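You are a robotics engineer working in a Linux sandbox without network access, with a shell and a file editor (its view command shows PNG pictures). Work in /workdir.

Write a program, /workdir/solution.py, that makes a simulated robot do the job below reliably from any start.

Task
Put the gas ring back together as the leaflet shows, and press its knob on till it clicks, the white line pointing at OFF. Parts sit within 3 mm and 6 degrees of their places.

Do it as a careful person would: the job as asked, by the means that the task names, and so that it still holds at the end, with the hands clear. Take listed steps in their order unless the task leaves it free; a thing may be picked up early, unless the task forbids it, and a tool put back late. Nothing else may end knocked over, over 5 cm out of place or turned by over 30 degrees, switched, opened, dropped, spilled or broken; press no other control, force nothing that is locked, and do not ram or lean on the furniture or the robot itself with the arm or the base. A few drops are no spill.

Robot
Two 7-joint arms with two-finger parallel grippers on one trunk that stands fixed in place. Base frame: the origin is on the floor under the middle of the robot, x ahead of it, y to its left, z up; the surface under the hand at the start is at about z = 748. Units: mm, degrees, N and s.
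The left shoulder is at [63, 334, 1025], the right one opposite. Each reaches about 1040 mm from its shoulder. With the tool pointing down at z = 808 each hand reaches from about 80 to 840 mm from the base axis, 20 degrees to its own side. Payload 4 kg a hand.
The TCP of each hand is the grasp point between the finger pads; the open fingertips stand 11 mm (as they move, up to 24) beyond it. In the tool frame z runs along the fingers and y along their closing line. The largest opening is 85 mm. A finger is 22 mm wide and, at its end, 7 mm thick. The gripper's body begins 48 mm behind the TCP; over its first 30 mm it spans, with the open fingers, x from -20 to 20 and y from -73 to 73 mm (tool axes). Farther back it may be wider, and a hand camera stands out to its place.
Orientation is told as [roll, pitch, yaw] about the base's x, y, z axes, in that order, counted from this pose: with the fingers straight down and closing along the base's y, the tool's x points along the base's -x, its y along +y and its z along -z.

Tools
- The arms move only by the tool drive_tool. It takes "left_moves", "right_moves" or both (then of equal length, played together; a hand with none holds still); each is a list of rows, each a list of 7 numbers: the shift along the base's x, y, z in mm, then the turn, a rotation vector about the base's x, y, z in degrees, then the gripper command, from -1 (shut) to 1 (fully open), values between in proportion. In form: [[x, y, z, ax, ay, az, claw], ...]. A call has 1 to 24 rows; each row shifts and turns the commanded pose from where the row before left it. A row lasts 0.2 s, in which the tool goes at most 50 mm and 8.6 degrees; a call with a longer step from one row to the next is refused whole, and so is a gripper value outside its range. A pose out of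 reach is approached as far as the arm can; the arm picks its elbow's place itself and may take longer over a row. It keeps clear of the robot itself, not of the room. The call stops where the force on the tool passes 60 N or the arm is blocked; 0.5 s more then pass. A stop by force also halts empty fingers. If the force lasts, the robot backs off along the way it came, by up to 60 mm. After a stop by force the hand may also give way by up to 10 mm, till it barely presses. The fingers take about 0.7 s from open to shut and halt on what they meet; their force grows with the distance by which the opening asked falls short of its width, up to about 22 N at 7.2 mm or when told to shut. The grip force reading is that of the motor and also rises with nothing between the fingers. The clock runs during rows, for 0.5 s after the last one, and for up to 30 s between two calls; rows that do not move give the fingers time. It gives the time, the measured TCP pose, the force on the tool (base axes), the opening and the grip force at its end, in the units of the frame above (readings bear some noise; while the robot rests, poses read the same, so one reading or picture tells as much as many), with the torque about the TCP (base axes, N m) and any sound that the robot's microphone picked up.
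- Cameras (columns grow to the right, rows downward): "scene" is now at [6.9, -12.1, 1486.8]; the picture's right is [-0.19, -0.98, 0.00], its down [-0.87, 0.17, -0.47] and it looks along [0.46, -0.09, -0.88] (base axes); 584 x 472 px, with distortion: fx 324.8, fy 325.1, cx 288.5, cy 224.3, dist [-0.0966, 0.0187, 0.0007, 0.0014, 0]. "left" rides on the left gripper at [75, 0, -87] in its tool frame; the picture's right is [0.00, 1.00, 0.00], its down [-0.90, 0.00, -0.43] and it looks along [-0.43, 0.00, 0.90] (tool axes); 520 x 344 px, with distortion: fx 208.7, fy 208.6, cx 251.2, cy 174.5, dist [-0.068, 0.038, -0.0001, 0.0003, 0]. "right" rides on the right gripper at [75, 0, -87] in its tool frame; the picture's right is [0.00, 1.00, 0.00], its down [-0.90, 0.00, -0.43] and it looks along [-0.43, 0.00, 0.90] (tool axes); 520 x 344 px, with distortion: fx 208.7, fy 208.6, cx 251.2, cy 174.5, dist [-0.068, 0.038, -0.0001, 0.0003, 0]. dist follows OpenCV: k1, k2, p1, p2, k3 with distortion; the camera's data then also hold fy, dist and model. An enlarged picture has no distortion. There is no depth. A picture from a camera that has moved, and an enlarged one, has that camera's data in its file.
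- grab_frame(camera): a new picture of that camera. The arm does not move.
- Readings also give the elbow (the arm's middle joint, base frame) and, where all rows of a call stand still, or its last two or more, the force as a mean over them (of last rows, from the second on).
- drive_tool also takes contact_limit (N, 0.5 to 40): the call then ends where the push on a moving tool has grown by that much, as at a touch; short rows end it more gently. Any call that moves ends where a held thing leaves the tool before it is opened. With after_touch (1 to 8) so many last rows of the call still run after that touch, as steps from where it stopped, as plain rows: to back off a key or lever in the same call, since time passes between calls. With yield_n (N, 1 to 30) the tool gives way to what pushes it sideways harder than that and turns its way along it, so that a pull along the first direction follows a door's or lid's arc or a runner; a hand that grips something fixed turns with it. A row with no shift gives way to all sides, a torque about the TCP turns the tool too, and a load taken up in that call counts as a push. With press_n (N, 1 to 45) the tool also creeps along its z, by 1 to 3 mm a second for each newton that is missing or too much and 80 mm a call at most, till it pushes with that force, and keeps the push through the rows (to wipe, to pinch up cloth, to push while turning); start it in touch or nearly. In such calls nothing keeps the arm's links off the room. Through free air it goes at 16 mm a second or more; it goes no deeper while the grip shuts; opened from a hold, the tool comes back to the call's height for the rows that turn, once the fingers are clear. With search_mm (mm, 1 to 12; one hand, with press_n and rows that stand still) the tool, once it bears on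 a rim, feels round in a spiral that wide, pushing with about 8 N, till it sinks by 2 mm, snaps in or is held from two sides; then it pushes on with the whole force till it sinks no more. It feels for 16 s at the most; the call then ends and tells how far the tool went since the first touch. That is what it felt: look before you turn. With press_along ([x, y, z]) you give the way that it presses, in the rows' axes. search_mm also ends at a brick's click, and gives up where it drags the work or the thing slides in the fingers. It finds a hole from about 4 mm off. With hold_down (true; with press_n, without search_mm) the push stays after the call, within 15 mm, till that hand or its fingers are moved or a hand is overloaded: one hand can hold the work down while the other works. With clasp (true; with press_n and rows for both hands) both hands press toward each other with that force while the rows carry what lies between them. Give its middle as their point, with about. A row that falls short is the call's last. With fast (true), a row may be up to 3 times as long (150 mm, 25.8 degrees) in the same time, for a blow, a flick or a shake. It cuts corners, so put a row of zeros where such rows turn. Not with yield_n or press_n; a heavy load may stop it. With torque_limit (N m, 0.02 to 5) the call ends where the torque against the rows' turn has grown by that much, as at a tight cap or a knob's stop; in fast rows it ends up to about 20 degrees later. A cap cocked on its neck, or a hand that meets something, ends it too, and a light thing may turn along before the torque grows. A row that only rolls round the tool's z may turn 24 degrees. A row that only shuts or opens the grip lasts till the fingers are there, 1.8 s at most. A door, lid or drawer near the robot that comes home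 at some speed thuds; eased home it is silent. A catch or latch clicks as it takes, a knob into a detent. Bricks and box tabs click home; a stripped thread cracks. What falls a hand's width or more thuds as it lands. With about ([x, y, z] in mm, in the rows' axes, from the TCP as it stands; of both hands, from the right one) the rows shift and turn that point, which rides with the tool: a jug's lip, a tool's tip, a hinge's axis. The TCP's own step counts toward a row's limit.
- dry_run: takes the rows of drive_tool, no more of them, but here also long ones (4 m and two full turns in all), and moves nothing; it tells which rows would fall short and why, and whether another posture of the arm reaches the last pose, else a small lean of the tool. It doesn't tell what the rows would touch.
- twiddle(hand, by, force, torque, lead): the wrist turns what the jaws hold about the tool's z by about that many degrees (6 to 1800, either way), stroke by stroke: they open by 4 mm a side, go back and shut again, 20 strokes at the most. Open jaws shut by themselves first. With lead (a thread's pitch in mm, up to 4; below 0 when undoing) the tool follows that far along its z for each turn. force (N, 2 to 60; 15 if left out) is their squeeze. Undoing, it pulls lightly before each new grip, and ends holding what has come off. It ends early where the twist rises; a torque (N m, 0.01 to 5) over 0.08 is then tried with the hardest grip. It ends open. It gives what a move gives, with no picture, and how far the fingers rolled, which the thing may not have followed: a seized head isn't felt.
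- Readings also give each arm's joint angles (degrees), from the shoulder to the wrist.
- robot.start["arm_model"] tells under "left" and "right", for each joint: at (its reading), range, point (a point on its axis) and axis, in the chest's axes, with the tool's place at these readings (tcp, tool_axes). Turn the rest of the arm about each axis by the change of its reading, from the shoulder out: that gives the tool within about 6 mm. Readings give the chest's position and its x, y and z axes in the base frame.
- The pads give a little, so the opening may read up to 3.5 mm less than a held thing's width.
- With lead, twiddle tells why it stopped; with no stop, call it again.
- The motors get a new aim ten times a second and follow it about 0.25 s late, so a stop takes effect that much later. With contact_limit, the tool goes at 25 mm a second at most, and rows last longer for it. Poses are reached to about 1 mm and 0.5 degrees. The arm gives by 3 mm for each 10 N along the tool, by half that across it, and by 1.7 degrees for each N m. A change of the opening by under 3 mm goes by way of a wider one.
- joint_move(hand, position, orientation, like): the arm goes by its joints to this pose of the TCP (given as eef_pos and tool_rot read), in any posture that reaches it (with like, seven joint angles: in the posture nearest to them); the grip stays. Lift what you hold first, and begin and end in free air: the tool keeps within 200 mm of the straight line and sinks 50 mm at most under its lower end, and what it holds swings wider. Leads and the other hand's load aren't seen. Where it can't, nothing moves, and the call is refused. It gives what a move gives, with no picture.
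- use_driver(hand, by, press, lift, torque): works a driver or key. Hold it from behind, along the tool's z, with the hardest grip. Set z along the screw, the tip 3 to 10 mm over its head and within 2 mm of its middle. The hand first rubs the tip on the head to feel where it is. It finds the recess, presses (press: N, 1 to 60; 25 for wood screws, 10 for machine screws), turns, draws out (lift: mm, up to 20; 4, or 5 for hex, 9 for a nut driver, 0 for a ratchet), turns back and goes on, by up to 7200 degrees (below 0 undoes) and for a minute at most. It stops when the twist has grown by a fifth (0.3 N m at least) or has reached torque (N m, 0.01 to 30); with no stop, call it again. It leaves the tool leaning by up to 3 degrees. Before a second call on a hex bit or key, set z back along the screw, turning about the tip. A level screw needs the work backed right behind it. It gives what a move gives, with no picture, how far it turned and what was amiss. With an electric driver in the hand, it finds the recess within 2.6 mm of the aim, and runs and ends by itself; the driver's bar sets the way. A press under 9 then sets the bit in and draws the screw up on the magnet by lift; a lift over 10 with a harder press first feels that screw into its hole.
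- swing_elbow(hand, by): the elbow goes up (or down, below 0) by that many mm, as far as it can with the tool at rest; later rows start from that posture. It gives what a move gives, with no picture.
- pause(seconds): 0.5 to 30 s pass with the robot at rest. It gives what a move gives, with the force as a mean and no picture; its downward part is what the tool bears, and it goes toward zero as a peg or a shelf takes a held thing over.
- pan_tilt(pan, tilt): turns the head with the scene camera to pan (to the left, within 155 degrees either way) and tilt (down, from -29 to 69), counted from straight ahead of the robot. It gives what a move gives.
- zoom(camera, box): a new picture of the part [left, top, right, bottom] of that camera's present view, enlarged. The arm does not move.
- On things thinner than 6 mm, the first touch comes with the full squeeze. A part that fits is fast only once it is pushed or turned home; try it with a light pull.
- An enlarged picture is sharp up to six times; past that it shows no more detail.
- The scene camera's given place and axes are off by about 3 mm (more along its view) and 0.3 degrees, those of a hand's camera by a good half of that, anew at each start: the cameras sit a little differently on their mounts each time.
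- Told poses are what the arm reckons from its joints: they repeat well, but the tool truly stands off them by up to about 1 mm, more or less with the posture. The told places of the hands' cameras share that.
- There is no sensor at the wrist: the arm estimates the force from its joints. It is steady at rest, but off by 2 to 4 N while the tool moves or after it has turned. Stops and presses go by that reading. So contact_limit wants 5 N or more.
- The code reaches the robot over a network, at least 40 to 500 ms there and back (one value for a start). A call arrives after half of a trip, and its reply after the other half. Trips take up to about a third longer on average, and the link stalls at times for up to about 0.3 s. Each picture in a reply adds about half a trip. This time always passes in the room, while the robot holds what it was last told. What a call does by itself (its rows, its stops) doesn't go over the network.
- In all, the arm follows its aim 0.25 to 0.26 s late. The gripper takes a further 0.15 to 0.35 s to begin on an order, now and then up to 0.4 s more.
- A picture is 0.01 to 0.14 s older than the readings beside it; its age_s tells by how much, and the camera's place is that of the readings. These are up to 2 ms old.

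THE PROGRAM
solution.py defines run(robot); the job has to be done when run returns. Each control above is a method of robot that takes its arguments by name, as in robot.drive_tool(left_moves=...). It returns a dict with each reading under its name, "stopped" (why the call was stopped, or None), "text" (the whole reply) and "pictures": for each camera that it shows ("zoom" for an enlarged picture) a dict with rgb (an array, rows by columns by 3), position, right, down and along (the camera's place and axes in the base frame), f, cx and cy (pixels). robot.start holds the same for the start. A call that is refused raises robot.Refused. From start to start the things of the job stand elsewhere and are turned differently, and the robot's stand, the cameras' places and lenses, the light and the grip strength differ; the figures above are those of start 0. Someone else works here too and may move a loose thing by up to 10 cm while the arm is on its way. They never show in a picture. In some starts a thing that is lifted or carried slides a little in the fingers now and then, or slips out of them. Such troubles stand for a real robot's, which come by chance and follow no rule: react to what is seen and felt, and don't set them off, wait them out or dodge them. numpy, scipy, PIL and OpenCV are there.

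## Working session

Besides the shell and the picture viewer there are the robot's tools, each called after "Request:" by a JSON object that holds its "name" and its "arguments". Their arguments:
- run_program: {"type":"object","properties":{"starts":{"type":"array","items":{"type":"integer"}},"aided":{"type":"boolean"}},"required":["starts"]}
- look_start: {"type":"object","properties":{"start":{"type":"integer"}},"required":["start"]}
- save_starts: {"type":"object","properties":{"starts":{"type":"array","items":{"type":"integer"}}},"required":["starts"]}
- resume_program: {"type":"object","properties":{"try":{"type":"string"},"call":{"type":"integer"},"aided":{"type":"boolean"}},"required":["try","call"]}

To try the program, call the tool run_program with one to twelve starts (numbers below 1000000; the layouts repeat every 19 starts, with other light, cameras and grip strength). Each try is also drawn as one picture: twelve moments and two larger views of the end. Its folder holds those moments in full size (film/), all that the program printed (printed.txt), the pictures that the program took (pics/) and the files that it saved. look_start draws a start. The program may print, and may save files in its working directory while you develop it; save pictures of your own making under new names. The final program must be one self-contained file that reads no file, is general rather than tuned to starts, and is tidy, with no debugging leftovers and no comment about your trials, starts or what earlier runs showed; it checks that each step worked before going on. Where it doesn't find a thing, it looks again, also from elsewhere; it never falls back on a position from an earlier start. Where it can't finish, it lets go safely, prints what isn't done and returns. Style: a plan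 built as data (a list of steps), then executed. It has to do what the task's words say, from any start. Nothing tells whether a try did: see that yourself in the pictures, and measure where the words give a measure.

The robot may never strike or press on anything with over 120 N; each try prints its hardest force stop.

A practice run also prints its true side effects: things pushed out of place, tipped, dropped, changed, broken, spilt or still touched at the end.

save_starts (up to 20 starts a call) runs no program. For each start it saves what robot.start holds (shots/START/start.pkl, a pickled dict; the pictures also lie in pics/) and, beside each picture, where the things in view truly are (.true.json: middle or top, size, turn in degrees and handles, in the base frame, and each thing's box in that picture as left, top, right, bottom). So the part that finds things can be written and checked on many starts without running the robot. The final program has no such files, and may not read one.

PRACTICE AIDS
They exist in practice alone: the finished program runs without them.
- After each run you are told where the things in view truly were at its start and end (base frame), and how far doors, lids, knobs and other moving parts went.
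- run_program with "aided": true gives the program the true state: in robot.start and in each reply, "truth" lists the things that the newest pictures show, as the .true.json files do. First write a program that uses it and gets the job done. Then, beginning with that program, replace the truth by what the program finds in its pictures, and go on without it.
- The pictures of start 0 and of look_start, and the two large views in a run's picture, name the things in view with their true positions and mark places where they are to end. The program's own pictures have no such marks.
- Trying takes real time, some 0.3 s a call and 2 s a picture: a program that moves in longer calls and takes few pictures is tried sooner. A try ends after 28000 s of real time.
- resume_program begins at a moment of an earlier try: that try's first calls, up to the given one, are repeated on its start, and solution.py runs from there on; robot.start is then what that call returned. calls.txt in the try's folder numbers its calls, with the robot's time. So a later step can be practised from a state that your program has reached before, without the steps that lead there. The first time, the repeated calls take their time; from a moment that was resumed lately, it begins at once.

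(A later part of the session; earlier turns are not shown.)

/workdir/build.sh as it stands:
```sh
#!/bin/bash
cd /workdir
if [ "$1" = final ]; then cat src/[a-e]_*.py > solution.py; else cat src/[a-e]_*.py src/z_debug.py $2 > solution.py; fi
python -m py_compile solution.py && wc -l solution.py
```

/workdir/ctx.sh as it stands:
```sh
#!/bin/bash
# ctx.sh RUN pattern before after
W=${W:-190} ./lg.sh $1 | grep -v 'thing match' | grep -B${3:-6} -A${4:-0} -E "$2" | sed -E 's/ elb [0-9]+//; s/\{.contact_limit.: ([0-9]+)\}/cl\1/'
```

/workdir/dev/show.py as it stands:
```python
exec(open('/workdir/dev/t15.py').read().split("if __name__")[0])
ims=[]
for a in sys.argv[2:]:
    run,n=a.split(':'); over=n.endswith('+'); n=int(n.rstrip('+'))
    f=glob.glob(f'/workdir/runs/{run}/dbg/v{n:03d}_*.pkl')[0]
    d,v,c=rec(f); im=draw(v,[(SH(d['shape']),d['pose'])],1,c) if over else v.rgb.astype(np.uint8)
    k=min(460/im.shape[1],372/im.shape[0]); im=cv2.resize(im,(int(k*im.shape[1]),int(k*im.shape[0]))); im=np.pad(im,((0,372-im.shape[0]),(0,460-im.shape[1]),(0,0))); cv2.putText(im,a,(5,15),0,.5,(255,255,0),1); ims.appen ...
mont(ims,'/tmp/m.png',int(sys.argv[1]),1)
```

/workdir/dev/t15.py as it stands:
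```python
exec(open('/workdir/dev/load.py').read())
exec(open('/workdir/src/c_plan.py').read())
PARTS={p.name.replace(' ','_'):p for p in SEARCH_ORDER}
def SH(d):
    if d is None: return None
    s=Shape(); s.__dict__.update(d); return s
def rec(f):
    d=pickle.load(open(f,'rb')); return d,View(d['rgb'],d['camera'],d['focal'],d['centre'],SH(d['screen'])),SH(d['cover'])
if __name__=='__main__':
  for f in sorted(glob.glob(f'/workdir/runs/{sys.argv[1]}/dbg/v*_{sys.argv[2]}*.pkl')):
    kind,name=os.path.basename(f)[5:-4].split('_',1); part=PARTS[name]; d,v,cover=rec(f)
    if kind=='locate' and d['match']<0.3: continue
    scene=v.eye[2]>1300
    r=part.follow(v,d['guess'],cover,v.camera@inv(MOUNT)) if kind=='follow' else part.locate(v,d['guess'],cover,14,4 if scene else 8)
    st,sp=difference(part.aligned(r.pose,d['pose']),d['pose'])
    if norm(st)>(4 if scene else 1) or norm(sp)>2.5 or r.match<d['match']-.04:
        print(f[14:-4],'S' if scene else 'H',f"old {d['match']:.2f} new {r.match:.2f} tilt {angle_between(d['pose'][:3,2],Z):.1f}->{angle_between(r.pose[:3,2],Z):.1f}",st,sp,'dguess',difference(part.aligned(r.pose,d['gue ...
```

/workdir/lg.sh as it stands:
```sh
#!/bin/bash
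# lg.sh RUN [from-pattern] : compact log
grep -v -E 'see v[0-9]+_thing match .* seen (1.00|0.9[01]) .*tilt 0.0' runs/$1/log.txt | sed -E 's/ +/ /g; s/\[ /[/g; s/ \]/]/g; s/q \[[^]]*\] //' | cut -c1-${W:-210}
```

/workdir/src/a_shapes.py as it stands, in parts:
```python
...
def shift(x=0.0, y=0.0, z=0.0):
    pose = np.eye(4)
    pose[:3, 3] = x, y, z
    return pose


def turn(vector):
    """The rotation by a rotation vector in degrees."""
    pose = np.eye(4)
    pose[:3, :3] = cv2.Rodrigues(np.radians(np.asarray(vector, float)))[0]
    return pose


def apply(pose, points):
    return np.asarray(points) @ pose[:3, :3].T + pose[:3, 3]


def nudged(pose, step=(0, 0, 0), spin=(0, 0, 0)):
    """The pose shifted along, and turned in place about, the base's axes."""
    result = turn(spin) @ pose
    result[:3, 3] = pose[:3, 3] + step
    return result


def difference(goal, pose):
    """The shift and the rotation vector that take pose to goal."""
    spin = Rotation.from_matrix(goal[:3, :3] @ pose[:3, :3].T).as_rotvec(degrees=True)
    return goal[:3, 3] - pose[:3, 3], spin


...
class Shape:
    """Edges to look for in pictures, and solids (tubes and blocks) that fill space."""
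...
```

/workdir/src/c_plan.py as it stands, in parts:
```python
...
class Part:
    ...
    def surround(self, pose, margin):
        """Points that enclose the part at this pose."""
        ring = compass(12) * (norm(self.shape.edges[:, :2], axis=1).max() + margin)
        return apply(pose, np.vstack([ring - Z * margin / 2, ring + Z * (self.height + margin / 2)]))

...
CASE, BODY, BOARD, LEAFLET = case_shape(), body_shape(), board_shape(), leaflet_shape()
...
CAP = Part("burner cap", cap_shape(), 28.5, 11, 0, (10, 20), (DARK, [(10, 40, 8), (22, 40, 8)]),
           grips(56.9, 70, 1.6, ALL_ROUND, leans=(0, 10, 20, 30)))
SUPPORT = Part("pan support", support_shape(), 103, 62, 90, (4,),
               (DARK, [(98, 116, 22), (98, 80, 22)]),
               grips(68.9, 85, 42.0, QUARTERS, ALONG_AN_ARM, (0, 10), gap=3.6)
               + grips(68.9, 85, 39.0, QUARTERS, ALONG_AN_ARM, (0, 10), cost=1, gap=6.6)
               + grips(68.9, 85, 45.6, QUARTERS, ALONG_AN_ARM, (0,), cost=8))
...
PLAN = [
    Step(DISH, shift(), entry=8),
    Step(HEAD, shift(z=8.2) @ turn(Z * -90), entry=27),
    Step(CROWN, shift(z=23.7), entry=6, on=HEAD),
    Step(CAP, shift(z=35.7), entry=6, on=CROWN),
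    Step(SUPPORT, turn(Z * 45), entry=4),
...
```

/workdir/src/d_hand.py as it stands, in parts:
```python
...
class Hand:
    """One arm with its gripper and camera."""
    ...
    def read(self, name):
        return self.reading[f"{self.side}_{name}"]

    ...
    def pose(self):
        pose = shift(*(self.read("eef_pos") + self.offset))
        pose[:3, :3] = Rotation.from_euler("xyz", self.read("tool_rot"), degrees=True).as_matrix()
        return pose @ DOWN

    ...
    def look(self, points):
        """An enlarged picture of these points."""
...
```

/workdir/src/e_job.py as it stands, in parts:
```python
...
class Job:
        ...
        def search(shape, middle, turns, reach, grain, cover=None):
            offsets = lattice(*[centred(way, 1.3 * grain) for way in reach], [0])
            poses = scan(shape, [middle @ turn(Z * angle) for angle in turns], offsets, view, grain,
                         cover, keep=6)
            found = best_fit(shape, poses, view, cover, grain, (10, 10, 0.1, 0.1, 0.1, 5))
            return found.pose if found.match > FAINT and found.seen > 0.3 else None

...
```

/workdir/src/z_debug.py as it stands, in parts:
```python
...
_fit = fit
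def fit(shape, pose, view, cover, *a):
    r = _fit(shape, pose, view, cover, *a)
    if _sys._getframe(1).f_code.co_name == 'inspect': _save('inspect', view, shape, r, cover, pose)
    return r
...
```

```bash
cd /workdir && W=175 ./lg.sh 021_start50 | grep -v 'thing match' | awk '/MOVE knob/{f=1} f' | sed -E 's/ elb [0-9]+//; s/\{.contact_limit.: ([0-9]+)\}/cl\1/' | head -52
```

```text
[378.6] MOVE knob left gripcost 4.7 w 10.8 pick [259.01 410.6 801.19] -148 [-5. 8.] strain 2.9 crowd 0.0 place 0 [-0. -10.] strain 2.7 crowd 1.2 cpu 0.2
[382.1] l 11 at [267.89 415.82 860.56] err [0.16 -0.05 0.24] [-0.35 0.04 0.15] F [-0.6, -1.8, -0.7] w 26.1 tw 8 
[382.1] see v163_locate_knob match 0.83 seen 1.00 [255.78 409.86 759.58] yaw -146.9 tilt 0.2 d [0.46 1.42 -0.88] [-0.43 -0.06 0.9]
[385.8] l 3 at [263.6 416.03 830.25] err [-0.07 0.72 0.41] [0.13 0.02 -0.25] F [-0.7, -1.0, 0.0] w 26.1 tw 8 
[385.8] see v164_locate_knob match 0.81 seen 1.00 [255.72 409.88 758.93] yaw -146.9 tilt 0.2 d [-0.06 0.02 -0.65] [0.13 -0.05 0.02]
[385.8] misfit attempt carry_out knob [338.65 -62.15 0.4 146.98]
[390.4] l 8 cl10 at [260.08 413.11 799.28] err [0.79 0.79 -0.37] [-0.05 0.15 0.23] F [-0.3, -0.2, 0.6] w 26.1 tw 9 
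[390.4] see v165_follow_knob match 0.87 seen 0.79 [255.51 410.03 759.63] yaw -147.1 tilt 0.2 d [-0.21 0.15 0.7] [0.03 0.02 -0.2]
[391.5] l 1 cl10 at [260.2 413.26 799.59] err [1.09 0.82 -0.76] [0. 0.07 0.23] F [-0.1, 0.2, 0.1] w 26.1 tw 9 
[392.6] l 1 at [260.2 413.26 799.59] err [1.09 0.82 -0.76] [0. 0.07 0.23] F [-0.2, 0.2, 0.2] w 11.3 tw 9 
[393.8] l 3 at [259.9 413.36 820.29] err [0.79 0.92 -0.06] [0.08 0.12 0.22] F [0.5, 1.2, -1.7] w 11.3 tw 9 
[402.0] l 35 at [257.1 70.66 907.99] err [-0.12 -1. -0.53] [-0.04 0.03 0.15] F [1.7, 0.9, 1.0] w 10.7 tw -118 
[402.0] see v166_follow_knob match 0.88 seen 0.54 [261.75 69.9 868.31] yaw 0.7 tilt 0.7 d [-1.04 -0.67 0.28] [-0.33 0.1 0.52]
[402.0] misfit gauge place knob [3.19 46.5 0.57 0.73]
[403.7] l 3 at [257.26 71.18 880.05] err [-1.04 -1.15 -0.47] [0.07 0.25 0.26] F [1.9, 1.6, 0.8] w 10.7 tw -118 
[403.7] see v168_follow_knob match 0.86 seen 0.54 [262.36 71.23 840.41] yaw 0.4 tilt 0.3 d [-0.08 -0.07 0.09] [0.13 0.15 0.3]
[403.7] misfit gauge line_up knob [2.34 18.64 0.28 0.02]
[405.0] l 1 at [258.84 71.39 878.57] err [-0.53 -0.6 0.22] [0.2 0.2 0.08] F [2.1, 0.2, 0.4] w 10.7 tw -118 
[405.0] see v170_follow_knob match 0.86 seen 0.54 [264.05 71.34 838.9] yaw 0.4 tilt 0.4 d [0.2 -0.23 -0.07] [-0.05 0.11 0.29]
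[405.0] misfit gauge line_up knob [1.3 16.66 0.21 0.15]
[406.2] l 1 at [259.38 71.05 877.19] err [-0.45 -1.17 -0.15] [0.21 0.08 0.21] F [2.4, 1.0, 0.8] w 10.7 tw -118 
[406.2] see v172_follow_knob match 0.87 seen 0.54 [264.29 70.97 837.35] yaw 0.4 tilt 0.4 d [-0.1 -0.27 -0.23] [-0.04 0.05 0.22]
[406.2] misfit gauge line_up knob [1.22 14.8 0.14 0.12]
[407.6] l 1 at [259.4 71.37 876.56] err [-0.02 -0.73 -0.15] [0.19 -0.04 0.17] F [2.8, 0.8, 0.7] w 10.7 tw -118 
[407.6] see v174_follow_knob match 0.86 seen 0.54 [264.42 71.46 837.02] yaw 0.1 tilt 0.4 d [-0.02 -0.1 0.12] [-0.07 0.07 -0.01]
[407.6] misfit gauge line_up knob [0.92 14.33 0.13 0.21]
[409.9] l 7 cl8 at [258.97 71.12 873.51] err [-0.43 -1.2 6.22] [0.17 -0.08 -0.24] F [-1.2, -0.4, -0.6] w 10.7 tw -119 stopped in row 6 (left hand): t
[409.9] see v176_follow_knob match 0.88 seen 0.54 [264.29 71.71 834.1] yaw -0.4 tilt 0.2 d [0.35 0.44 0.19] [-0.03 -0.13 0.01]
[409.9] misfit gauge lower knob [1.27 11.76 0.23 0.07]
[411.7] l 5 cl8 at [259.26 71.53 873.72] err [-0.59 -1.33 6.9] [-0.13 -0.11 0.] F [-0.9, 2.0, 0.2] w 10.7 tw -119 stopped in row 4 (left hand): the f
[411.7] see v178_follow_knob match 0.89 seen 0.54 [264.22 71.67 834.14] yaw -0.2 tilt 0.3 d [-0.02 0.26 -0.1] [-0.02 -0.04 0.16]
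[411.7] misfit gauge place knob [1.5 12.14 0.13 0.03]
[413.1] l 2 at [259.34 72.08 881.63] err [-0.07 0. 0.14] [0. 0. -0.] F [0.3, 1.9, -1.5] w 10.7 tw -119 
[413.1] see v180_follow_knob match 0.83 seen 0.54 [264.07 72.07 842.31] yaw 0.1 tilt 0.5 d [-0.26 0.11 0.13] [-0.17 0.14 0.43]
[413.1] misfit gauge place knob [1.07 20.03 0.24 0.15]
[414.4] l 1 at [260.43 72.41 880.81] err [0.59 -0.35 -0.01] [-0.11 -0.03 -0.11] F [0.3, 2.5, -0.5] w 10.7 tw -119 
[414.4] see v182_follow_knob match 0.86 seen 0.54 [265.23 71.94 841.02] yaw -0.1 tilt 0.5 d [-0.18 -0.33 -0.25] [-0.12 0.07 0.28]
[414.4] misfit gauge line_up knob [0.79 18.44 0.28 0.16]
[415.6] l 1 at [259.11 72.31 879.5] err [-0.42 -0.12 0.28] [-0.16 -0.1 -0.13] F [1.3, 1.7, -1.0] w 10.7 tw -119 
[415.6] see v184_follow_knob match 0.85 seen 0.54 [264.09 72.11 840.06] yaw -0.1 tilt 0.5 d [-0.07 -0.06 0.19] [-0.09 0.1 0.23]
[415.6] misfit gauge line_up knob [0.59 17.28 0.31 0.23]
[418.0] l 8 cl8 at [258.97 72.16 873.07] err [-0.62 -0.11 5.69] [0.1 -0. 0.18] F [-3.5, -1.3, 1.5] w 10.7 tw -119 stopped in row 7 (left hand): the f
[418.0] see v186_follow_knob match 0.87 seen 0.54 [263.85 72.32 833.48] yaw 0.0 tilt 0.4 d [-0.04 0.05 0.02] [-0.06 -0.06 0.03]
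[418.0] misfit gauge lower knob [0.47 10.64 0.16 0.2]
[419.8] l 4 cl8 at [258.71 72.35 873.] err [-0.21 0.54 5.53] [0.18 -0.03 -0.2] F [-0.4, -0.2, 0.4] w 10.7 tw -119 stopped in row 4 (left hand): the f
[419.8] see v188_follow_knob match 0.87 seen 0.54 [263.63 72.49 833.26] yaw -0.1 tilt 0.4 d [-0.04 0.01 -0.11] [-0. 0.05 -0.14]
[419.8] misfit gauge place knob [0.43 10.57 0.24 0.03]
[421.2] l 2 at [259.39 72.05 882.63] err [-0.11 -0.27 0.27] [-0. -0. -0.] F [0.2, -0.2, -2.1] w 10.7 tw -119 
[421.2] see v190_follow_knob match 0.82 seen 0.54 [264.59 72.07 842.86] yaw 0.2 tilt 0.3 d [0.23 -0.12 -0.13] [0.02 -0.07 0.18]
[421.2] misfit gauge place knob [0.66 20.32 0.2 0.25]
[422.4] l 1 at [259.5 73.21 881.28] err [-0.19 0.51 0.04] [-0.23 -0.01 0.25] F [1.6, 0.2, -1.2] w 10.7 tw -119 
[422.4] see v192_follow_knob match 0.84 seen 0.54 [264.39 73.03 841.68] yaw 0.1 tilt 0.7 d [-0.15 0.04 0.11] [-0.16 0.06 0.02]
```

```bash
cd /workdir && W=200 ./lg.sh 021_start50 | awk '/MOVE knob/{f=1} f' | sed -E 's/ elb [0-9]+//; s/\{.contact_limit.: ([0-9]+)\}/cl\1/' | grep -E 'MOVE|SETB| cl(8|20|30|40)|misfit gauge (lower|place)' | sed -E 's/stopped in row ([0-9]+).*/ST\1/; s/ tw -?[0-9]+//' | cut -c1-140 | awk 'NR>16' | grep -v 'gauge place' | head -70
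```

```text
[436.3] l 7 cl8 at [259.19 72.15 873.88] err [-0.39 -0.5 6.52] [-0.22 0.02 0.19] F [0.3, -1.1, -0.2] w 10.7 ST7
[436.3] misfit gauge lower knob [1.15 11.79 0.22 0.42]
[438.1] l 5 cl8 at [259.16 72.51 873.47] err [-0.53 -0.74 6.65] [0.05 -0.23 -0.02] F [0.7, -0.2, -0.3] w 10.7 ST4
[439.4] SETBACK it does not go onto its seat
[451.8] l 15 cl8 at [259.64 411.83 800.48] err [0.53 -0.61 0.13] [0.03 -0.15 -0.05] F [0.2, 0.6, 2.8] w 10.7 
[458.4] MOVE knob left gripcost 4.7 w 10.8 pick [258.56 409.59 800.97] -147 [-5. 8.] strain 3.0 crowd 0.0 place 0 [-0. -10.] strain 2.8 crow
[492.2] l 7 cl8 at [261.65 71.41 874.76] err [0.76 -0.73 7.45] [-0.41 0.18 0.11] F [-0.6, 1.1, 0.1] w 10.7 ST3
[492.2] misfit gauge lower knob [1.27 12.41 0.52 0.05]
[494.0] l 5 cl8 at [261.92 71.72 874.86] err [1.09 -0.73 7.39] [-0. 0.05 -0.19] F [0.7, 0.2, 0.9] w 10.7 ST4
[501.4] l 8 cl8 at [260.77 72.41 874.39] err [-0.19 0.06 6.92] [0.12 0.12 -0.23] F [-1.5, 0.7, 0.1] w 10.7 ST7
[501.4] misfit gauge lower knob [0.43 12.02 0.41 0.19]
[503.1] l 5 cl8 at [260.57 72.2 873.95] err [-0.37 -0.73 6.77] [0.3 -0.03 0.15] F [0.1, 0.8, 1.9] w 10.7 ST3
[509.2] l 8 cl8 at [260.39 72.99 873.81] err [-0.62 0.53 6.59] [-0.2 -0.32 0.18] F [-0.5, -0.6, 1.5] w 10.7 ST6
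[509.2] misfit gauge lower knob [0.62 11.66 0.48 0.03]
[511.0] l 5 cl8 at [260.81 72.46 874.31] err [0.49 0.28 6.8] [-0.2 -0.13 -0.11] F [-1.1, 0.1, 1.2] w 10.7 ST4
[516.4] l 10 cl8 at [260.6 72.76 873.82] err [-0.65 0.3 6.89] [0.24 0.01 0.01] F [0.1, -0.3, 0.7] w 10.7 ST9
[516.4] misfit gauge lower knob [0.56 11.72 0.43 0.13]
[518.1] l 5 cl8 at [260.49 72.33 873.82] err [-0.22 -0.75 6.85] [0.18 -0.04 -0.01] F [-1.8, -0.1, 1.1] w 10.7 ST4
[519.5] SETBACK it does not go onto its seat
[532.0] l 15 cl8 at [257.87 411.73 804.27] err [-0.79 0.63 3.89] [0.12 -0.12 -0.37] F [-0.6, -0.4, 1.3] w 10.7 ST15
[538.8] MOVE knob left gripcost 4.7 w 10.8 pick [257.45 409.87 800.9] -148 [-5. 8.] strain 3.0 crowd 0.0 place 0 [-0. -10.] strain 2.8 crowd
[570.4] l 8 cl8 at [260.6 72.65 877.43] err [-0.42 0.16 7.85] [-0.08 0.14 -0.05] F [2.0, -0.2, -0.2] w 10.7 ST6
[570.4] misfit gauge lower knob [0.5 12.97 0.36 0.]
[572.2] l 6 cl8 at [260.72 72.65 877.43] err [-0.51 -0.6 8.03] [0.07 -0.42 -0.01] F [-1.3, 0.1, -0.5] w 10.7 ST4
[577.5] l 10 cl8 at [260.16 72.8 877.14] err [-0.5 0.33 6.98] [-0.07 -0.04 -0.06] F [-0.4, -1.8, 1.8] w 10.7 ST8
[577.5] misfit gauge lower knob [0.08 11.8 0.08 0.16]
[579.3] l 5 cl8 at [260.28 72.46 877.] err [0.16 -0.14 7.06] [-0.03 -0.04 -0.15] F [-0.7, 1.4, -0.1] w 10.7 ST4
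[584.5] l 10 cl8 at [260.25 72.9 876.92] err [-0.88 0.46 6.88] [0.01 0.02 -0.09] F [0.8, 0.7, 1.6] w 10.7 ST7
[584.5] misfit gauge lower knob [0.26 12.24 0.14 0.]
[586.3] l 5 cl8 at [260.35 72.54 876.99] err [0.01 -0.29 7.3] [-0.04 0.02 0.01] F [-1.0, -0.7, -0.2] w 10.7 ST4
[591.8] l 10 cl8 at [259.79 72.75 876.21] err [-0.56 0.22 6.32] [-0.06 -0.02 -0.01] F [-0.7, 0.1, 2.4] w 10.7 ST9
[591.8] misfit gauge lower knob [0.65 11.74 0.09 0.2]
[593.6] l 5 cl8 at [259.59 72.54 876.2] err [-0.79 0.23 6.48] [-0.01 -0.03 -0.19] F [-1.1, 0.5, -1.9] w 10.7 ST4
[595.0] SETBACK it does not go onto its seat
[607.6] l 15 cl8 at [257.07 412.14 803.21] err [-0.31 0.83 2.79] [0.12 -0.18 0.33] F [2.5, -0.7, 1.4] w 10.7 ST15
[614.0] MOVE knob left gripcost 4.7 w 10.8 pick [257.11 410.66 800.81] -147 [-5. 8.] strain 3.1 crowd 0.0 place 0 [-0. -10.] strain 2.8 crow
[632.8] SETBACK it slipped out of the fingers
[643.0] MOVE knob right gripcost 0.0 w 10.8 pick [268.97 275.02 800.61] -10 [0. -0.] strain 1.3 crowd 0.0 place 180 [-0. 0.] strain 0.8 crow
[685.5] r 7 cl8 at [263.9 72.04 869.69] err [-0.46 0.05 -0.13] [0.03 0.1 -0.16] F [1.5, 0.4, 0.6] w 10.7 
[688.9] r 14 cl20 at [264.2 72.24 865.19] err [-0.16 0.25 11.37] [0.13 -0.2 -0.06] F [-0.9, 1.0, 1.2] w 10.7 {'heard': 'snap'} ST14
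```

```bash
cd /workdir && python dev/show.py 3 021_start50:176+ 021_start50:177+ 021_start50:186+ 021_start50:187+ 021_start50:188 021_start50:189 && grep -E 'v1(69|71|73|75|77|79|81|83|85|87|89)_' runs/021_start50/log.txt | sed -E 's/ +/ /g' | cut -c1-170
```

```text
[ 403.7] see v169_thing match 0.41 seen 0.09 [411.95 72.19 819.28] yaw 0.1 tilt 0.1 d [ 1.11 0.13 -0.74] [0.08 0.15 0.19]
[ 405.0] see v171_thing match 0.39 seen 0.10 [412.59 72.05 818.91] yaw -0.1 tilt 0.3 d [ 0.87 -0.13 -0.69] [-0.01 0.18 -0.14]
[ 406.2] see v173_thing match 0.39 seen 0.10 [412.29 72.07 818.71] yaw -0.0 tilt 0.4 d [ 0.2 0.03 -0.89] [0.03 0.12 0.04]
[ 407.6] see v175_thing match 0.41 seen 0.10 [412.12 72.05 818.77] yaw -0.1 tilt 0.4 d [ 0.49 -0.01 -0.83] [-0.01 0.06 -0.09]
[ 409.9] see v177_thing match 0.37 seen 0.09 [411.95 71.96 819.66] yaw -0.3 tilt 0.3 d [ 0.44 -0.07 0.06] [-0.09 -0.16 -0.21]
[ 411.7] see v179_thing match 0.39 seen 0.09 [412.03 71.99 819.59] yaw -0.4 tilt 0.2 d [ 0.08 0.03 -0.08] [-0.02 -0.11 -0.05]
[ 413.1] see v181_thing match 0.39 seen 0.10 [412.21 72.13 819.29] yaw -0.2 tilt 0.3 d [ 0.19 0.13 -0.31] [0.04 0.11 0.16]
[ 414.4] see v183_thing match 0.40 seen 0.11 [412.3 71.88 818.76] yaw -0.2 tilt 0.4 d [ 0.31 -0.24 -0.84] [0.04 0.12 0.02]
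[ 415.6] see v185_thing match 0.39 seen 0.10 [412.27 71.88 818.79] yaw -0.2 tilt 0.5 d [ 0.57 0. -0.81] [0.04 0.08 0.05]
[ 418.0] see v187_thing match 0.40 seen 0.08 [411.05 72.37 819.78] yaw 0.2 tilt 0.4 d [-0.64 0.49 0.18] [-0.11 -0.05 0.38]
[ 419.8] see v189_thing match 0.40 seen 0.08 [411.02 72.24 819.78] yaw 0.1 tilt 0.4 d [-0.02 -0.13 -0.01] [-0.05 -0.06 -0.16]
```

View /tmp/m.png

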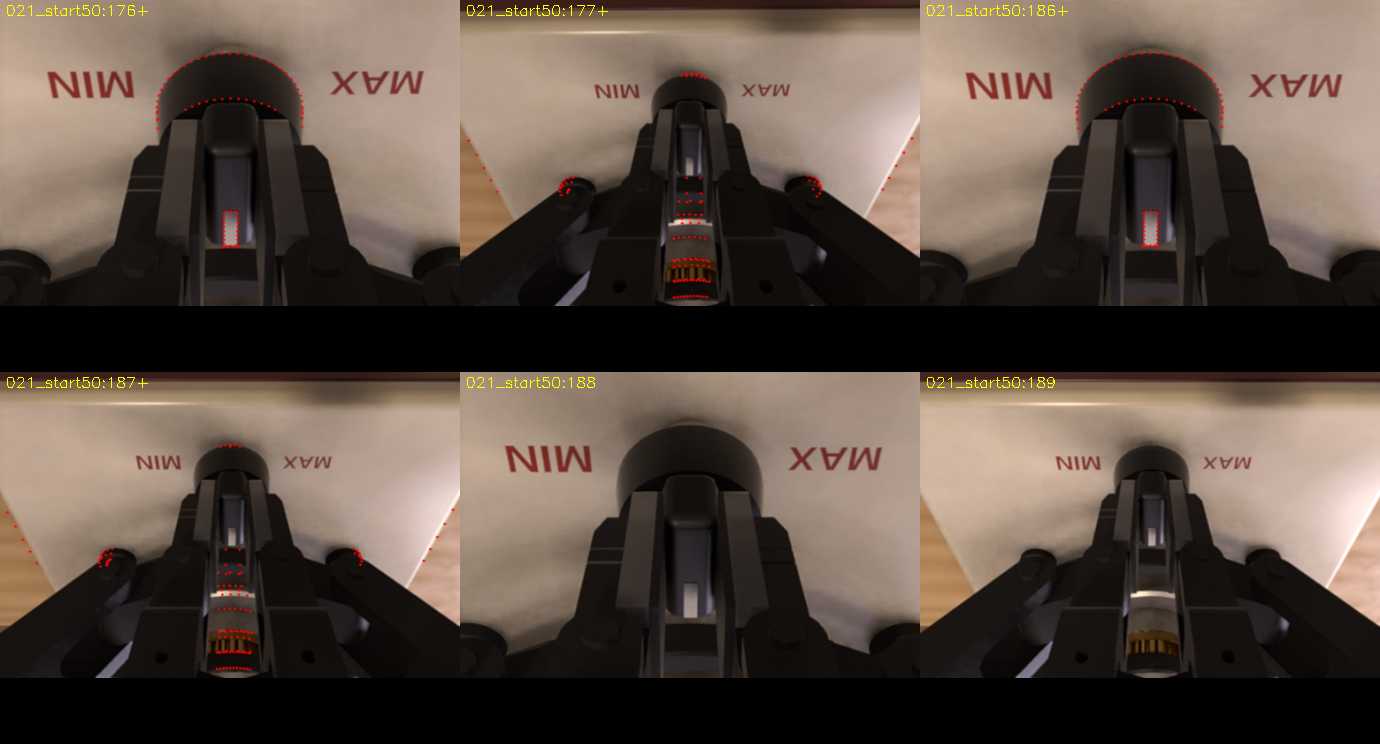

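```bash
cd /workdir && for s in 55 51 52 54 47 48 49 35 30 53; do echo "== $s $(W=190 ./lg.sh 021_start$s | grep 'MOVE pan support' | tail -1 | cut -d' ' -f5-16)"; W=190 ./lg.sh 021_start$s | grep -v 'thing match' | awk '/MOVE pan support/{f=1; n=0} /MOVE trivet/{f=0} f{a[n++]=$0} END{for(i=0;i<n;i++)print a[i]}' | awk '/contact_limit.: 8/{f=1} f' | grep -E '^\[[0-9.]+\] [lr] |gauge place' | head -4 | sed -E 's/ elb [0-9]+//; s/\{.contact_limit.: ([0-9]+)\}/cl\1/; s/\] \[[^]]*\] F/] F/' | cut -c1-130; grep -E 'misfit.*(inspect|finish).* burner cap' runs/021_start$s/log.txt | sed -E 's/ +/ /g'; done
```

```text
== 55 left gripcost 0.0 w 68.9 pick [551.33 376.37 819.16] -134 [0. -0.]
[277.0] l 3 cl8 at [532.7 115.27 882.73] err [0.15 0.06 0.44] F [0.8, -0.5, -5.2] w 68.8 tw 71 
[277.0] misfit gauge place pan support [0.8 3.19 0.3 0.]
[280.2] l 1 at [533.32 115.58 882.67] err [0.77 0.38 0.38] F [1.2, 0.5, -0.7] w 85.2 tw 71 
[282.2] l 5 at [532.92 115.68 894.47] err [0.35 0.6 0.18] F [0.4, 0.9, -1.4] w 85.2 tw 71 
[ 381.4] misfit inspect finish burner cap [1.71 0.01 0.24 0. ]
== 51 left gripcost 0.0 w 68.9 pick [528.71 478.59 819.13] -117 [0. -0.]
[232.1] l 4 cl8 at [492.27 182.3 881.5] err [0.24 0.82 -0.39] F [-0.3, -0.5, -4.1] w 68.6 tw 61 
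[232.1] misfit gauge place pan support [1.22 2.55 0.29 0.08]
[234.2] l 1 at [492.44 181.5 881.52] err [0.4 0.02 -0.37] F [0.3, 1.0, -0.7] w 85.0 tw 61 
[235.5] l 3 at [492.54 181.5 894.12] err [0.48 0.01 0.23] F [-0.1, 0.2, 0.1] w 85.0 tw 61 
[ 416.5] misfit inspect finish burner cap [1.89 0.01 0.18 0. ]
== 52 left gripcost 0.0 w 68.9 pick [431.26 386.7 808.97] -122 [-5. -1.]
[269.5] l 6 cl8 at [415.63 54.16 882.68] err [0.5 -0.93 1.36] F [-0.2, -0.3, -0.9] w 68.8 tw 84 
[269.5] misfit gauge place pan support [1.03 3.81 0.28 0.12]
[272.0] l 1 at [414.94 54.89 881.73] err [-0.2 -0.2 -0.2] F [0.1, -1.2, -2.7] w 68.8 tw 84 
[273.4] l 1 at [415.14 54.69 881.83] err [0. -0.4 -0.1] F [1.5, -0.3, -0.3] w 85.2 tw 84 
[ 409.8] misfit inspect finish burner cap [1.85 0. 0.04 0. ]
== 54 left gripcost 0.0 w 68.9 pick [512.85 414.64 808.92] -119 [-5. -2.]
[257.2] l 5 cl8 at [527.18 59.83 881.7] err [-1.01 -0.47 -0.11] F [-0.3, 0.2, -5.2] w 68.9 tw 74 
[257.2] misfit gauge place pan support [0.82 2.65 0.11 0.16]
[259.6] l 1 at [528.11 60.28 882.36] err [-0.08 -0.02 0.55] F [1.3, -0.6, 2.4] w 85.3 tw 74 
[261.4] l 5 at [528.51 59.98 894.56] err [0.33 -0.23 0.75] F [0.8, 0.6, 0.4] w 85.3 tw 74 
[ 350.5] misfit inspect finish burner cap [1.2 0. 0.11 0. ]
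== 47 left gripcost 0.0 w 68.9 pick [553.24 389.9 819.35] 104 [0. 0.]
[184.8] l 6 cl8 at [570.17 6.57 883.24] err [0.33 -0.53 0.35] F [1.2, 0.0, -6.0] w 68.9 tw -11 
[184.8] misfit gauge place pan support [0.59 3.22 0.26 0.22]
[186.5] l 1 at [570.33 6.79 883.92] err [0.49 -0.31 1.03] F [0.6, 0.4, -1.3] w 85.2 tw -11 
[188.1] l 5 at [570.13 6.99 895.42] err [0.18 -0.16 0.53] F [0.5, -0.5, -2.2] w 85.2 tw -11 
[ 275.5] misfit inspect finish burner cap [1.42 0. 0.27 0. ]
== 48 left gripcost 0.0 w 68.9 pick [503.91 215.06 819.59] 134 [-0. 0.]
[278.9] l 6 cl8 at [479.32 -41.6 886.47] err [-0.47 -0.54 0.57] F [0.3, 0.3, -6.3] w 68.8 tw -3 
[278.9] misfit gauge place pan support [0.22 4.01 0.54 0.1]
[282.0] l 1 at [479.89 -41.28 886.66] err [0.1 -0.22 0.75] F [-1.0, 0.3, -2.5] w 85.2 tw -3 
[284.0] l 5 at [479.89 -41.08 898.56] err [0.28 0.06 0.65] F [0.6, 1.0, -0.1] w 85.2 tw -3 
[ 395.6] misfit inspect finish burner cap [0.39 0. 0.14 0. ]
== 49 left gripcost 0.0 w 68.9 pick [508.57 308.28 819.04] -137 [-0. 0.]
[206.2] l 5 cl8 at [477.06 53.19 885.17] err [-0.27 0.83 -0.64] F [0.5, -2.2, -4.2] w 69.2 tw 77 
[206.2] misfit gauge place pan support [0.97 2.42 0.1 0.02]
[208.4] l 1 at [477.28 53.01 886.39] err [-0.06 0.65 0.58] F [0.0, -2.0, -0.4] w 85.2 tw 77 
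[209.7] l 3 at [477.18 53.11 898.39] err [0.11 0.41 0.59] F [-0.6, -2.2, -1.6] w 85.2 tw 77 
[ 296.2] misfit inspect finish burner cap [0.56 0.01 0.22 0. ]
== 35 left gripcost 0.0 w 68.9 pick [539.4 321.87 818.08] 151 [-5. -2.]
[235.3] l 5 cl8 at [523.76 -34.88 881.41] err [-0.12 -0.08 0.1] F [-0.5, 0.4, -3.6] w 68.8 tw -8 
[235.3] misfit gauge place pan support [0.06 3.18 0.35 0.13]
[238.3] l 1 at [524.6 -34.16 881.61] err [0.71 0.64 0.3] F [-1.0, 0.8, 1.3] w 85.2 tw -9 
[240.2] l 5 at [524.1 -33.66 893.21] err [0.17 1.11 -0.1] F [0.5, 0.9, 0.4] w 85.2 tw -9 
[ 337.9] misfit inspect finish burner cap [1.17 0.01 0.21 0. ]
== 30 left gripcost 0.0 w 68.9 pick [506.48 310.45 819.19] -137 [0. -0.]
[362.3] l 5 cl8 at [477.58 54.04 881.62] err [-0.42 0.83 -0.4] F [0.1, -0.5, -6.2] w 68.8 tw 77 
[362.3] misfit gauge place pan support [1.18 2.13 0.08 0.05]
[364.7] l 1 at [478.51 53.36 882.82] err [0.51 0.15 0.8] F [-0.1, -0.8, -0.2] w 85.2 tw 77 
[366.4] l 5 at [478.21 53.66 894.42] err [0.18 0.55 0.4] F [0.5, -1.0, -1.3] w 85.2 tw 77 
[ 455.6] misfit inspect finish burner cap [1.7 0.01 0.24 0. ]
== 53 left gripcost 1.0 w 68.9 pick [377.68 110.3 816.3] 134 [-0. 0.]
[275.3] l 4 cl8 at [422.8 -144.45 882.53] err [0.07 -0.19 0.14] F [0.1, -0.9, -5.7] w 68.9 tw 7 
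[275.3] misfit gauge place pan support [0.49 6.09 0.22 0.01]
[277.1] l 1 at [422.29 -144.25 882.72] err [-0.44 0. 0.32] F [-0.5, -0.6, -0.8] w 85.0 tw 7 
[278.3] l 3 at [422.19 -144.05 894.92] err [-0.63 0.06 0.52] F [-0.2, -2.8, -1.1] w 85.0 tw 7 
[ 354.7] misfit inspect finish burner cap [0.67 0.01 0.31 0. ]
```

```bash
cd /workdir && cat > dev/s1.py <<'E'
exec(open('/workdir/dev/t15.py').read().split("if __name__")[0])
import re,collections
R=collections.defaultdict(list)
for d in sorted(glob.glob('/workdir/runs/01[37]_*')+glob.glob('/workdir/runs/021_*')):
    last=None; first=None; cost=None
    for line in open(d+'/log.txt'):
        m=re.search(r'MOVE ([a-z ]+) (left|right) gripcost ([\d.]+)',line)
        if m: first=None; cost=float(m[3])
        m=re.search(r'see (v\d+_thing) match ([\d.]+) seen ([\d.]+)',line)
        if m: last=m
        m=re.search(r'misfit gauge (\w+) ([a-z ]+) \[',line)
        if m and last:
            p=pickle.load(open(f'{d}/dbg/{last[1]}.pkl','rb'))['pose']; name=m[2]
            seat=[s for s in PLAN if s.part.name==name][0].seat[:3,3]; at=apply(p,seat)
            eye=pickle.load(open(f'{d}/dbg/{last[1]}.pkl','rb'))['camera'][:3,3]; u=(eye-at)*(1,1,0); u/=norm(u)
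            if name=='knob': name+=' far' if cost>=4 else ' near'
            if first is None: first=(at,float(last[3]),float(last[2]))
            elif m[1]=='line_up': e=at-first[0]; R[name].append([first[1],first[2],float(last[3]),float(last[2]),e@u,np.cross(Z,u)@e,e[2]])
            last=None
for k,v in R.items():
    v=np.array(v); print(k,len(v),'first seen/match',np.median(v[:,:2],0),'later',np.median(v[:,2:4],0),'min',v[:,2:4].min(0),'shift mean',v[:,4:].mean(0),'sd',v[:,4:].std(0),'max',abs(v[:,4:]).max(0))
E
python dev/s1.py; ./ctx.sh 021_start51 'gas ring is not where' 3 0; grep -B2 'gas ring is not where' runs/021_start51/log.txt | sed -E 's/ +/ /g' | cut -c1-160
```

```text
drip dish 74 first seen/match [0.56 0.7 ] later [0.6  0.69] min [0.48 0.61] shift mean [ 0.03 -0.05  0.2 ] sd [0.16 0.18 0.22] max [0.47 0.62 0.69]
burner head 83 first seen/match [0.61 0.59] later [0.61 0.58] min [0.55 0.49] shift mean [ 0.01  0.05 -0.04] sd [0.17 0.19 0.26] max [0.49 0.52 0.88]
flame crown 71 first seen/match [0.62 0.55] later [0.62 0.56] min [0.49 0.46] shift mean [-0.06 -0.01 -0.07] sd [0.22 0.21 0.22] max [0.55 0.67 0.49]
burner cap 64 first seen/match [0.52 0.56] later [0.53 0.54] min [0.45 0.47] shift mean [ 0.01 -0.01  0.01] sd [0.18 0.19 0.26] max [0.45 0.59 0.73]
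pan support 53 first seen/match [0.73 0.55] later [0.63 0.53] min [0.58 0.46] shift mean [0.01 0.01 0.01] sd [0.19 0.21 0.32] max [0.55 0.51 0.82]
trivet 63 first seen/match [0.66 0.58] later [0.64 0.58] min [0.51 0.5 ] shift mean [ 0.01 -0.   -0.  ] sd [0.18 0.18 0.13] max [0.39 0.49 0.31]
knob near 78 first seen/match [0.32 0.62] later [0.27 0.62] min [0.25 0.53] shift mean [ 0.06 -0.08  0.05] sd [0.22 0.2  0.2 ] max [0.67 0.63 0.41]
knob far 33 first seen/match [0.2  0.48] later [0.1  0.39] min [0.09 0.37] shift mean [-1.38 -0.02  0.03] sd [0.43 0.26 0.28] max [1.86 0.48 0.7 ]
[252.8] l 3 at [446.48 -48.83 806.92] err [1. 0.41 -0.39] [0.21 0.02 -0.22] F [0.2, 0.2, -2.9] w 5.9 tw -44 
[257.3] l 19 at [519.18 130.77 927.32] err [0.88 -0.1 -0.46] [0.08 -0.27 -0.09] F [0.2, 2.0, -3.8] w 5.9 tw 20 
[257.3] see v097_follow_trivet match 0.67 seen 0.76 [538.08 129.6 899.81] yaw 85.5 tilt 0.7 d [-0.21 1.14 0.29] [0.18 -0.39 -0.23]
[257.3] SETBACK the gas ring is not where it was
--
[309.6] misfit gauge line_up trivet [1.1 14.55 0.1 0.12]
[311.5] l 1 at [517.36 131. 914.77] err [-0.08 0.58 -0.17] [-0.19 0.04 0.18] F [1.1, 3.0, -1.3] w 5.9 tw 20 
[311.5] see v111_follow_trivet match 0.65 seen 0.76 [536.24 129.61 887.51] yaw 86.1 tilt 0.3 d [-0.22 -0.05 0.33] [-0.02 0.03 -0.03]
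[311.5] SETBACK the gas ring is not where it was
[ 257.3] see v097_follow_trivet match 0.67 seen 0.76 [538.08 129.6 899.81] yaw 85.5 tilt 0.7 d [-0.21 1.14 0.29] [ 0.18 -0.39 -0.23]
[ 257.3] see v098_thing match 0.51 seen 0.65 [536.3 129.1 820.17] yaw -4.1 tilt 0.3 d [-0.25 0.6 0.57] [-0.21 -0.47 0.06]
[ 257.3] SETBACK the gas ring is not where it was
--
[ 311.5] see v111_follow_trivet match 0.65 seen 0.76 [536.24 129.61 887.51] yaw 86.1 tilt 0.3 d [-0.22 -0.05 0.33] [-0.02 0.03 -0.03]
[ 311.5] see v112_thing match 0.50 seen 0.64 [536.23 128.84 820.21] yaw -4.1 tilt 0.3 d [-0.11 -0.09 0.14] [-0.07 0.02 0. ]
[ 311.5] SETBACK the gas ring is not where it was
```

```bash
cd /workdir && cat > dev/s2.py <<'E'
exec(open('/workdir/dev/t15.py').read().split("if __name__")[0])
import re
for run in sys.argv[1:]:
    d='/workdir/runs/'+run; on=False; last=None; out=[]
    for line in open(d+'/log.txt'):
        m=re.search(r'see (v\d+_thing)',line)
        if m: last=m[1]
        if re.search('misfit check attempt burner cap',line): on=True
        m=re.search(r'misfit (gauge|check) (\w+) ([a-z ]+) \[',line)
        if m and on and last and 'knob' not in m[3]:
            r,v,c=rec(f'{d}/dbg/{last}.pkl'); last=None
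            if 'cap' in m[3]: c=None
            if 'trivet' in m[3]: c=Shape((c,np.eye(4)),(SUPPORT.shape,r['pose']@turn(Z*45)))
            f=fit(CAP.shape,r['pose']@shift(z=35.7),v,c,1.5,(3,3,.05,.05,.05,.1))
            out.append(f"{m[3].split()[-1][:4]}/{m[2][:4]} {difference(f.pose,r['pose'])[0][:2].round(1)}")
    print(run,*out)
E
python dev/s2.py 021_start{55,51,52,54,47,48,30,53}
cat > dev/s3.py <<'E'
exec(open('/workdir/dev/t15.py').read().split("if __name__")[0])
res=[]
for f in sorted(glob.glob('/workdir/runs/021_*/dbg/v*_thing.pkl'))[::2]:
    r,v,c=rec(f)
    if v.eye[2]>1300: continue
    s=SH(r['shape']); s.edges=CASE.edges
    a=fit(s,r['pose'],v,c,0,(0.01,)*6); b=[fit(s,r['pose']@turn(Z*t),v,c,0,(0.01,)*6) for t in (90,180,270)]
    res.append((a.match,a.extent,r['match'],r['seen'],max(x.match for x in b),f[14:-4]))
res.sort()
for x in res[:12]: print(np.round(x[:5],2),x[5])
v=np.array([x[:5] for x in res]); print(np.percentile(v[:,0],[5,25,50]),np.percentile(v[:,4],[25,50,75,95]),np.percentile(v[:,0]-v[:,4],[0,1,5,25,50]))
E
python dev/s3.py; grep -h -A3 -E 'follow_knob' runs/0{13,17,21}*/log.txt | grep -B1 'gauge place knob' | grep thing | sed -E 's/.*seen ([0-9.]+).*/\1/' | sort | uniq -c | tr '\n' ' '
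```

```text
021_start55 cap/atte [ 0.1 -0.6] supp/plac [ 0.1 -0.5] supp/line [ 0.3 -0.6] supp/line [ 0.4 -0.6] supp/line [ 0.4 -0.9] supp/line [ 0.5 -1. ] supp/plac [ 0.6 -1. ] supp/atte [ 1.3 -2.1] triv/plac [ 1.4 -1.2] triv/line [ 1.2 -1.2] triv/plac [ 1.4 -1.2] triv/atte [ 1.4 -1.3]
021_start51 cap/atte [-0.   0.5] supp/plac [0.5 0.1] supp/line [ 0.5 -0.1] supp/line [ 0.5 -0.2] supp/line [ 0.5 -0.2] supp/plac [ 0.6 -0.2] supp/atte [ 1.8 -1.4] triv/plac [ 1.4 -0.9] triv/line [ 1.6 -0.6] triv/plac [ 1.4 -0.9] triv/line [ 1.6 -0.7] triv/line [ 1.6 -0.6] triv/plac [ 1.5 -0.8] triv/atte [ 1.2 -0.6]
021_start52 cap/atte [ 0.7 -0.1] cap/atte [0.2 0.2] supp/plac [0.6 0. ] supp/line [ 0.8 -0.3] supp/plac [ 0.9 -0.3] supp/atte [ 1.5 -1. ] triv/plac [ 1.6 -0.6] triv/line [ 1.4 -0.6] triv/line [ 1.4 -0.6] triv/plac [ 1.6 -0.6] triv/atte [ 1.9 -0.4]
021_start54 cap/atte [ 0.2 -0.4] supp/plac [-0.6 -1.1] supp/line [ 0.6 -0.6] supp/line [ 0.6 -0.6] supp/plac [-0.3 -0.8] supp/atte [ 0.9 -0.9] triv/plac [ 0.6 -0.8] triv/line [ 0.6 -0.7] triv/line [ 0.7 -0.7] triv/plac [ 0.7 -0.7] triv/atte [ 0.6 -0.8]
021_start47 cap/atte [1.2 0.8] supp/plac [1.4 1.2] supp/line [1.7 1.2] supp/plac [1.6 1.2] supp/atte [1.4 1.2] triv/plac [1.5 0.5] triv/line [1.4 0.5] triv/line [1.5 0.5] triv/plac [1.5 0.5] triv/atte [1.5 0.4]
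021_start48 cap/atte [-0.2  0.7] supp/plac [-0.4  0.5] supp/line [-0.   0.8] supp/plac [0. 1.] supp/atte [-0.1  0.8] triv/plac [0.  0.8] triv/line [-0.   0.7] triv/line [-0.   0.6] triv/plac [-0.1  0.8] triv/atte [-0.1  0.5]
021_start30 cap/atte [ 0.8 -0.6] supp/plac [ 1. -1.] supp/line [ 1.  -0.9] supp/line [ 1.  -0.9] supp/plac [ 1. -1.] supp/atte [ 1.4 -1.5] triv/plac [ 1.2 -1.1] triv/line [ 1.4 -1.1] triv/line [ 1.4 -1.1] triv/line [ 1.4 -1.1] triv/line [ 1.3 -1.1] triv/plac [ 1.3 -1.1] triv/atte [ 1.2 -1.2]
021_start53 cap/atte [0.  0.5] supp/plac [-0.2  0.3] supp/line [0.1 0.5] supp/line [0.1 0.5] supp/plac [0.1 0.6] supp/atte [0.2 0.8] triv/plac [0.2 0.6] triv/line [0.3 0.5] triv/line [0.3 0.5] triv/line [0.4 0.5] triv/plac [0.3 0.5] triv/atte [0.2 0.4]
[ 0.31 92.    0.5   0.65  0.3 ] 021_start51/dbg/v124_thing
[ 0.32 94.    0.5   0.65  0.3 ] 021_start51/dbg/v110_thing
[  0.33 114.     0.51   0.64   0.33] 021_start51/dbg/v128_thing
[ 0.41 42.    0.37  0.09  0.35] 021_start50/dbg/v177_thing
[ 0.43 91.    0.52  0.64  0.41] 021_start54/dbg/v100_thing
[  0.44 190.     0.46   0.73   0.29] 021_start51/dbg/v093_thing
[  0.45 120.5    0.5    0.68   0.41] 021_start47/dbg/v093_thing
[ 0.45 48.    0.36  0.09  0.38] 021_start50/dbg/v246_thing
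[ 0.45 41.    0.35  0.09  0.38] 021_start50/dbg/v266_thing
[  0.45 143.5    0.52   0.66   0.42] 021_start47/dbg/v078_thing
[  0.46 142.     0.51   0.62   0.39] 021_start54/dbg/v085_thing
[ 0.46 99.    0.52  0.68  0.4 ] 021_start47/dbg/v089_thing
[0.47 0.54 0.6 ] [0.46 0.53 0.62 0.71] [-0.02 -0.01 -0.    0.03  0.05]
      1 0.07       2 0.08       7 0.09       9 0.10       9 0.11       1 0.19       2 0.20       1 0.21       2 0.25       3 0.26       3 0.27       1 0.28       2 0.29       1 0.30       6 0.31      10 0.32       5 0.33       1 0.34       1 0.59       1 0.60 
```

```bash
cd /workdir && grep -nE ' 27[5-9]\.[0-9] s| 28[0-2]\.[0-9] s' runs/021_start55/calls.txt; grep -E '^\[ 277.0\]' runs/021_start55/log.txt | cut -c1-120; grep calibrate runs/021_start55/log.txt; grep -E ' 4(09|1[0-2])\.[0-9] s' runs/021_start50/calls.txt
python - <<'E'
exec(open('/workdir/dev/t15.py').read().split("if __name__")[0])
import re
L=[l for l in open('/workdir/runs/021_start55/log.txt') if l.startswith('[ 277.0]') and 'thing' in l][0]
r,v,c=rec('/workdir/runs/021_start55/dbg/'+re.search(r'v\d+_thing',L)[0]+'.pkl'); print(r['pose'].round(4).tolist())
E
```

```text
179:179 277.0 s drive_tool
180:180 277.4 s zoom
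181:181 278.4 s zoom
182:182 280.2 s drive_tool
183:183 282.2 s drive_tool
[ 277.0] l 3 {'contact_limit': 8} at [532.7  115.27 882.73] err [0.15 0.06 0.44] [-0.26 -0.03  0.13] F [0.8, -0.5, -5.2]
[ 277.0]   see v089_follow_pan_support match 0.64 seen 0.70 [582.08  67.48 823.36] yaw -43.9 tilt 0.1 d [ 0.5   0.24 -0.
[ 277.0]   see v090_thing match 0.51 seen 0.61 [581.31  67.26 820.17] yaw 1.1 tilt 0.4 d [ 0.02 -0.09 -0.01] [0.05 0.02 
[ 277.0]   misfit gauge place pan support [0.8  3.19 0.3  0.  ]
[  17.4] calibrate left True [ 0.01 -0.04  0.31] [-0.1  -0.01  0.07]
[  17.4] calibrate right True [-0.54 -0.6  -0.13] [-0.06  0.01  0.03]
345 409.9 s drive_tool
346 410.0 s zoom
347 410.2 s zoom
348 411.7 s drive_tool
349 411.8 s zoom
350 412.0 s zoom
[[0.9998, -0.0193, 0.0025, 581.3086], [0.0193, 0.9998, -0.0065, 67.2586], [-0.0024, 0.0065, 1.0, 820.1707], [0.0, 0.0, 0.0, 1.0]]
```

```bash
cd /workdir && cat > dev/x2.py <<'E'

def run(robot):
    robot.start['pictures'] = {c: robot.grab_frame(camera=c)['pictures'][c] for c in ('left',)}
    hand = Hand(robot, 'left'); hand.opening = 0
    hand.aim = nudged(hand.pose, (-0.15, -0.06, -0.44))
    body = np.array([[0.9998, -0.0193, 0.0025, 581.3086], [0.0193, 0.9998, -0.0065, 67.2586], [-0.0024, 0.0065, 1.0, 820.1707], [0.0, 0.0, 0.0, 1.0]])
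    body = shift(*body[:3, 3]) @ turn(Z * 1.1)
    def see(tag):
        view, tool = hand.look(CAP.surround(body @ shift(z=35), 45))
        s = _fit(SUPPORT.shape, body @ turn(Z * 45) @ shift(z=1.5), view, None, 1.5, (3,) * 6)
        f = _fit(CAP.shape, body @ shift(z=35.7), view, Shape((SUPPORT.shape, s.pose)), 1.5, (3, 3, .05, .05, .05, .1))
        print(tag, 'w', hand.read('grip_width'), 'tcp', hand.pose[:3, 3], 'F', hand.read('wrist_force'), 'cap', difference(f.pose, body)[0][:2], 'support', difference(s.pose, body)[0])
    see('before')
    VARIANT
E
mk(){ sed "s/VARIANT/$1/" dev/x2.py > /tmp/x.py; ./build.sh dev /tmp/x.py; }; mk "[(hand.open_to(w), see(w)) for w in (73, 77, 81, 85)]"
```

```text
1648 solution.py
```

Request:
{"name": "resume_program", "arguments": {"try": "021_start55", "call": 179}}

```text
start 55: the program ran to its end; ended at 288 s after 10 calls; force stops 0; side effects: none; picture: runs/022_start55/film.png
truly, at the start (base frame, mm): gas ring body middle [554.0, 66.0, 807.0], turned -89.0 degrees; drip dish middle [631.0, -168.0, 767.0], turned -89.0 degrees; burner head middle [585.0, -319.0, 770.0], turned 108.0 degrees; flame crown middle [505.0, -346.0, 756.0], turned -4.0 degrees; burner cap middle [421.0, 269.0, 766.0], turned 104.0 degrees; pan support middle [600.0, 326.0, 791.0], turned -89.0 degrees; coffee pot trivet middle [462.0, -209.0, 766.0], turned 114.0 degrees; gas knob middle [382.0, 350.0, 774.0], turned -81.0 degrees; beech pastry board middle [552.0, 66.0, 754.0], turned -89.0 degrees
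truly, at the end (base frame, mm): gas ring body middle [554.0, 66.0, 807.0], turned -89.0 degrees; drip dish middle [581.0, 67.0, 828.0], turned -60.0 degrees; burner head middle [582.0, 57.0, 840.0], turned -89.0 degrees; flame crown middle [582.0, 65.0, 853.0], turned 116.0 degrees; burner cap middle [583.0, 64.0, 862.0], turned 58.0 degrees; pan support middle [581.0, 67.0, 852.0], turned -89.0 degrees; coffee pot trivet middle [462.0, -209.0, 766.0], turned 114.0 degrees; gas knob middle [382.0, 350.0, 774.0], turned -81.0 degrees; beech pastry board middle [552.0, 66.0, 754.0], turned -89.0 degrees; gas ring leaflet middle [877.0, 38.0, 881.0], turned -90.0 degrees
before w 68.8 tcp [533.02 115.39 882.47] F [0.8, -0.5, -5.2] cap [ 0.5  -1.26] support [0.58 0.22 3.32]
73 w 73.6 tcp [533.22 115.37 882.6 ] F [1.0, 0.0, -0.5] cap [ 1.96 -2.97] support [0.47 0.49 0.5 ]
77 w 77.5 tcp [533.01 115.36 882.41] F [1.0, 0.2, -0.2] cap [ 1.95 -2.95] support [0.44 0.63 0.54]
81 w 81.6 tcp [533.01 115.31 882.47] F [0.9, 0.3, -0.3] cap [ 1.93 -2.97] support [0.39 0.65 0.59]
85 w 85.2 tcp [533.01 115.28 882.49] F [0.8, 0.3, -0.4] cap [ 1.91 -2.93] support [0.4  0.65 0.58]
```

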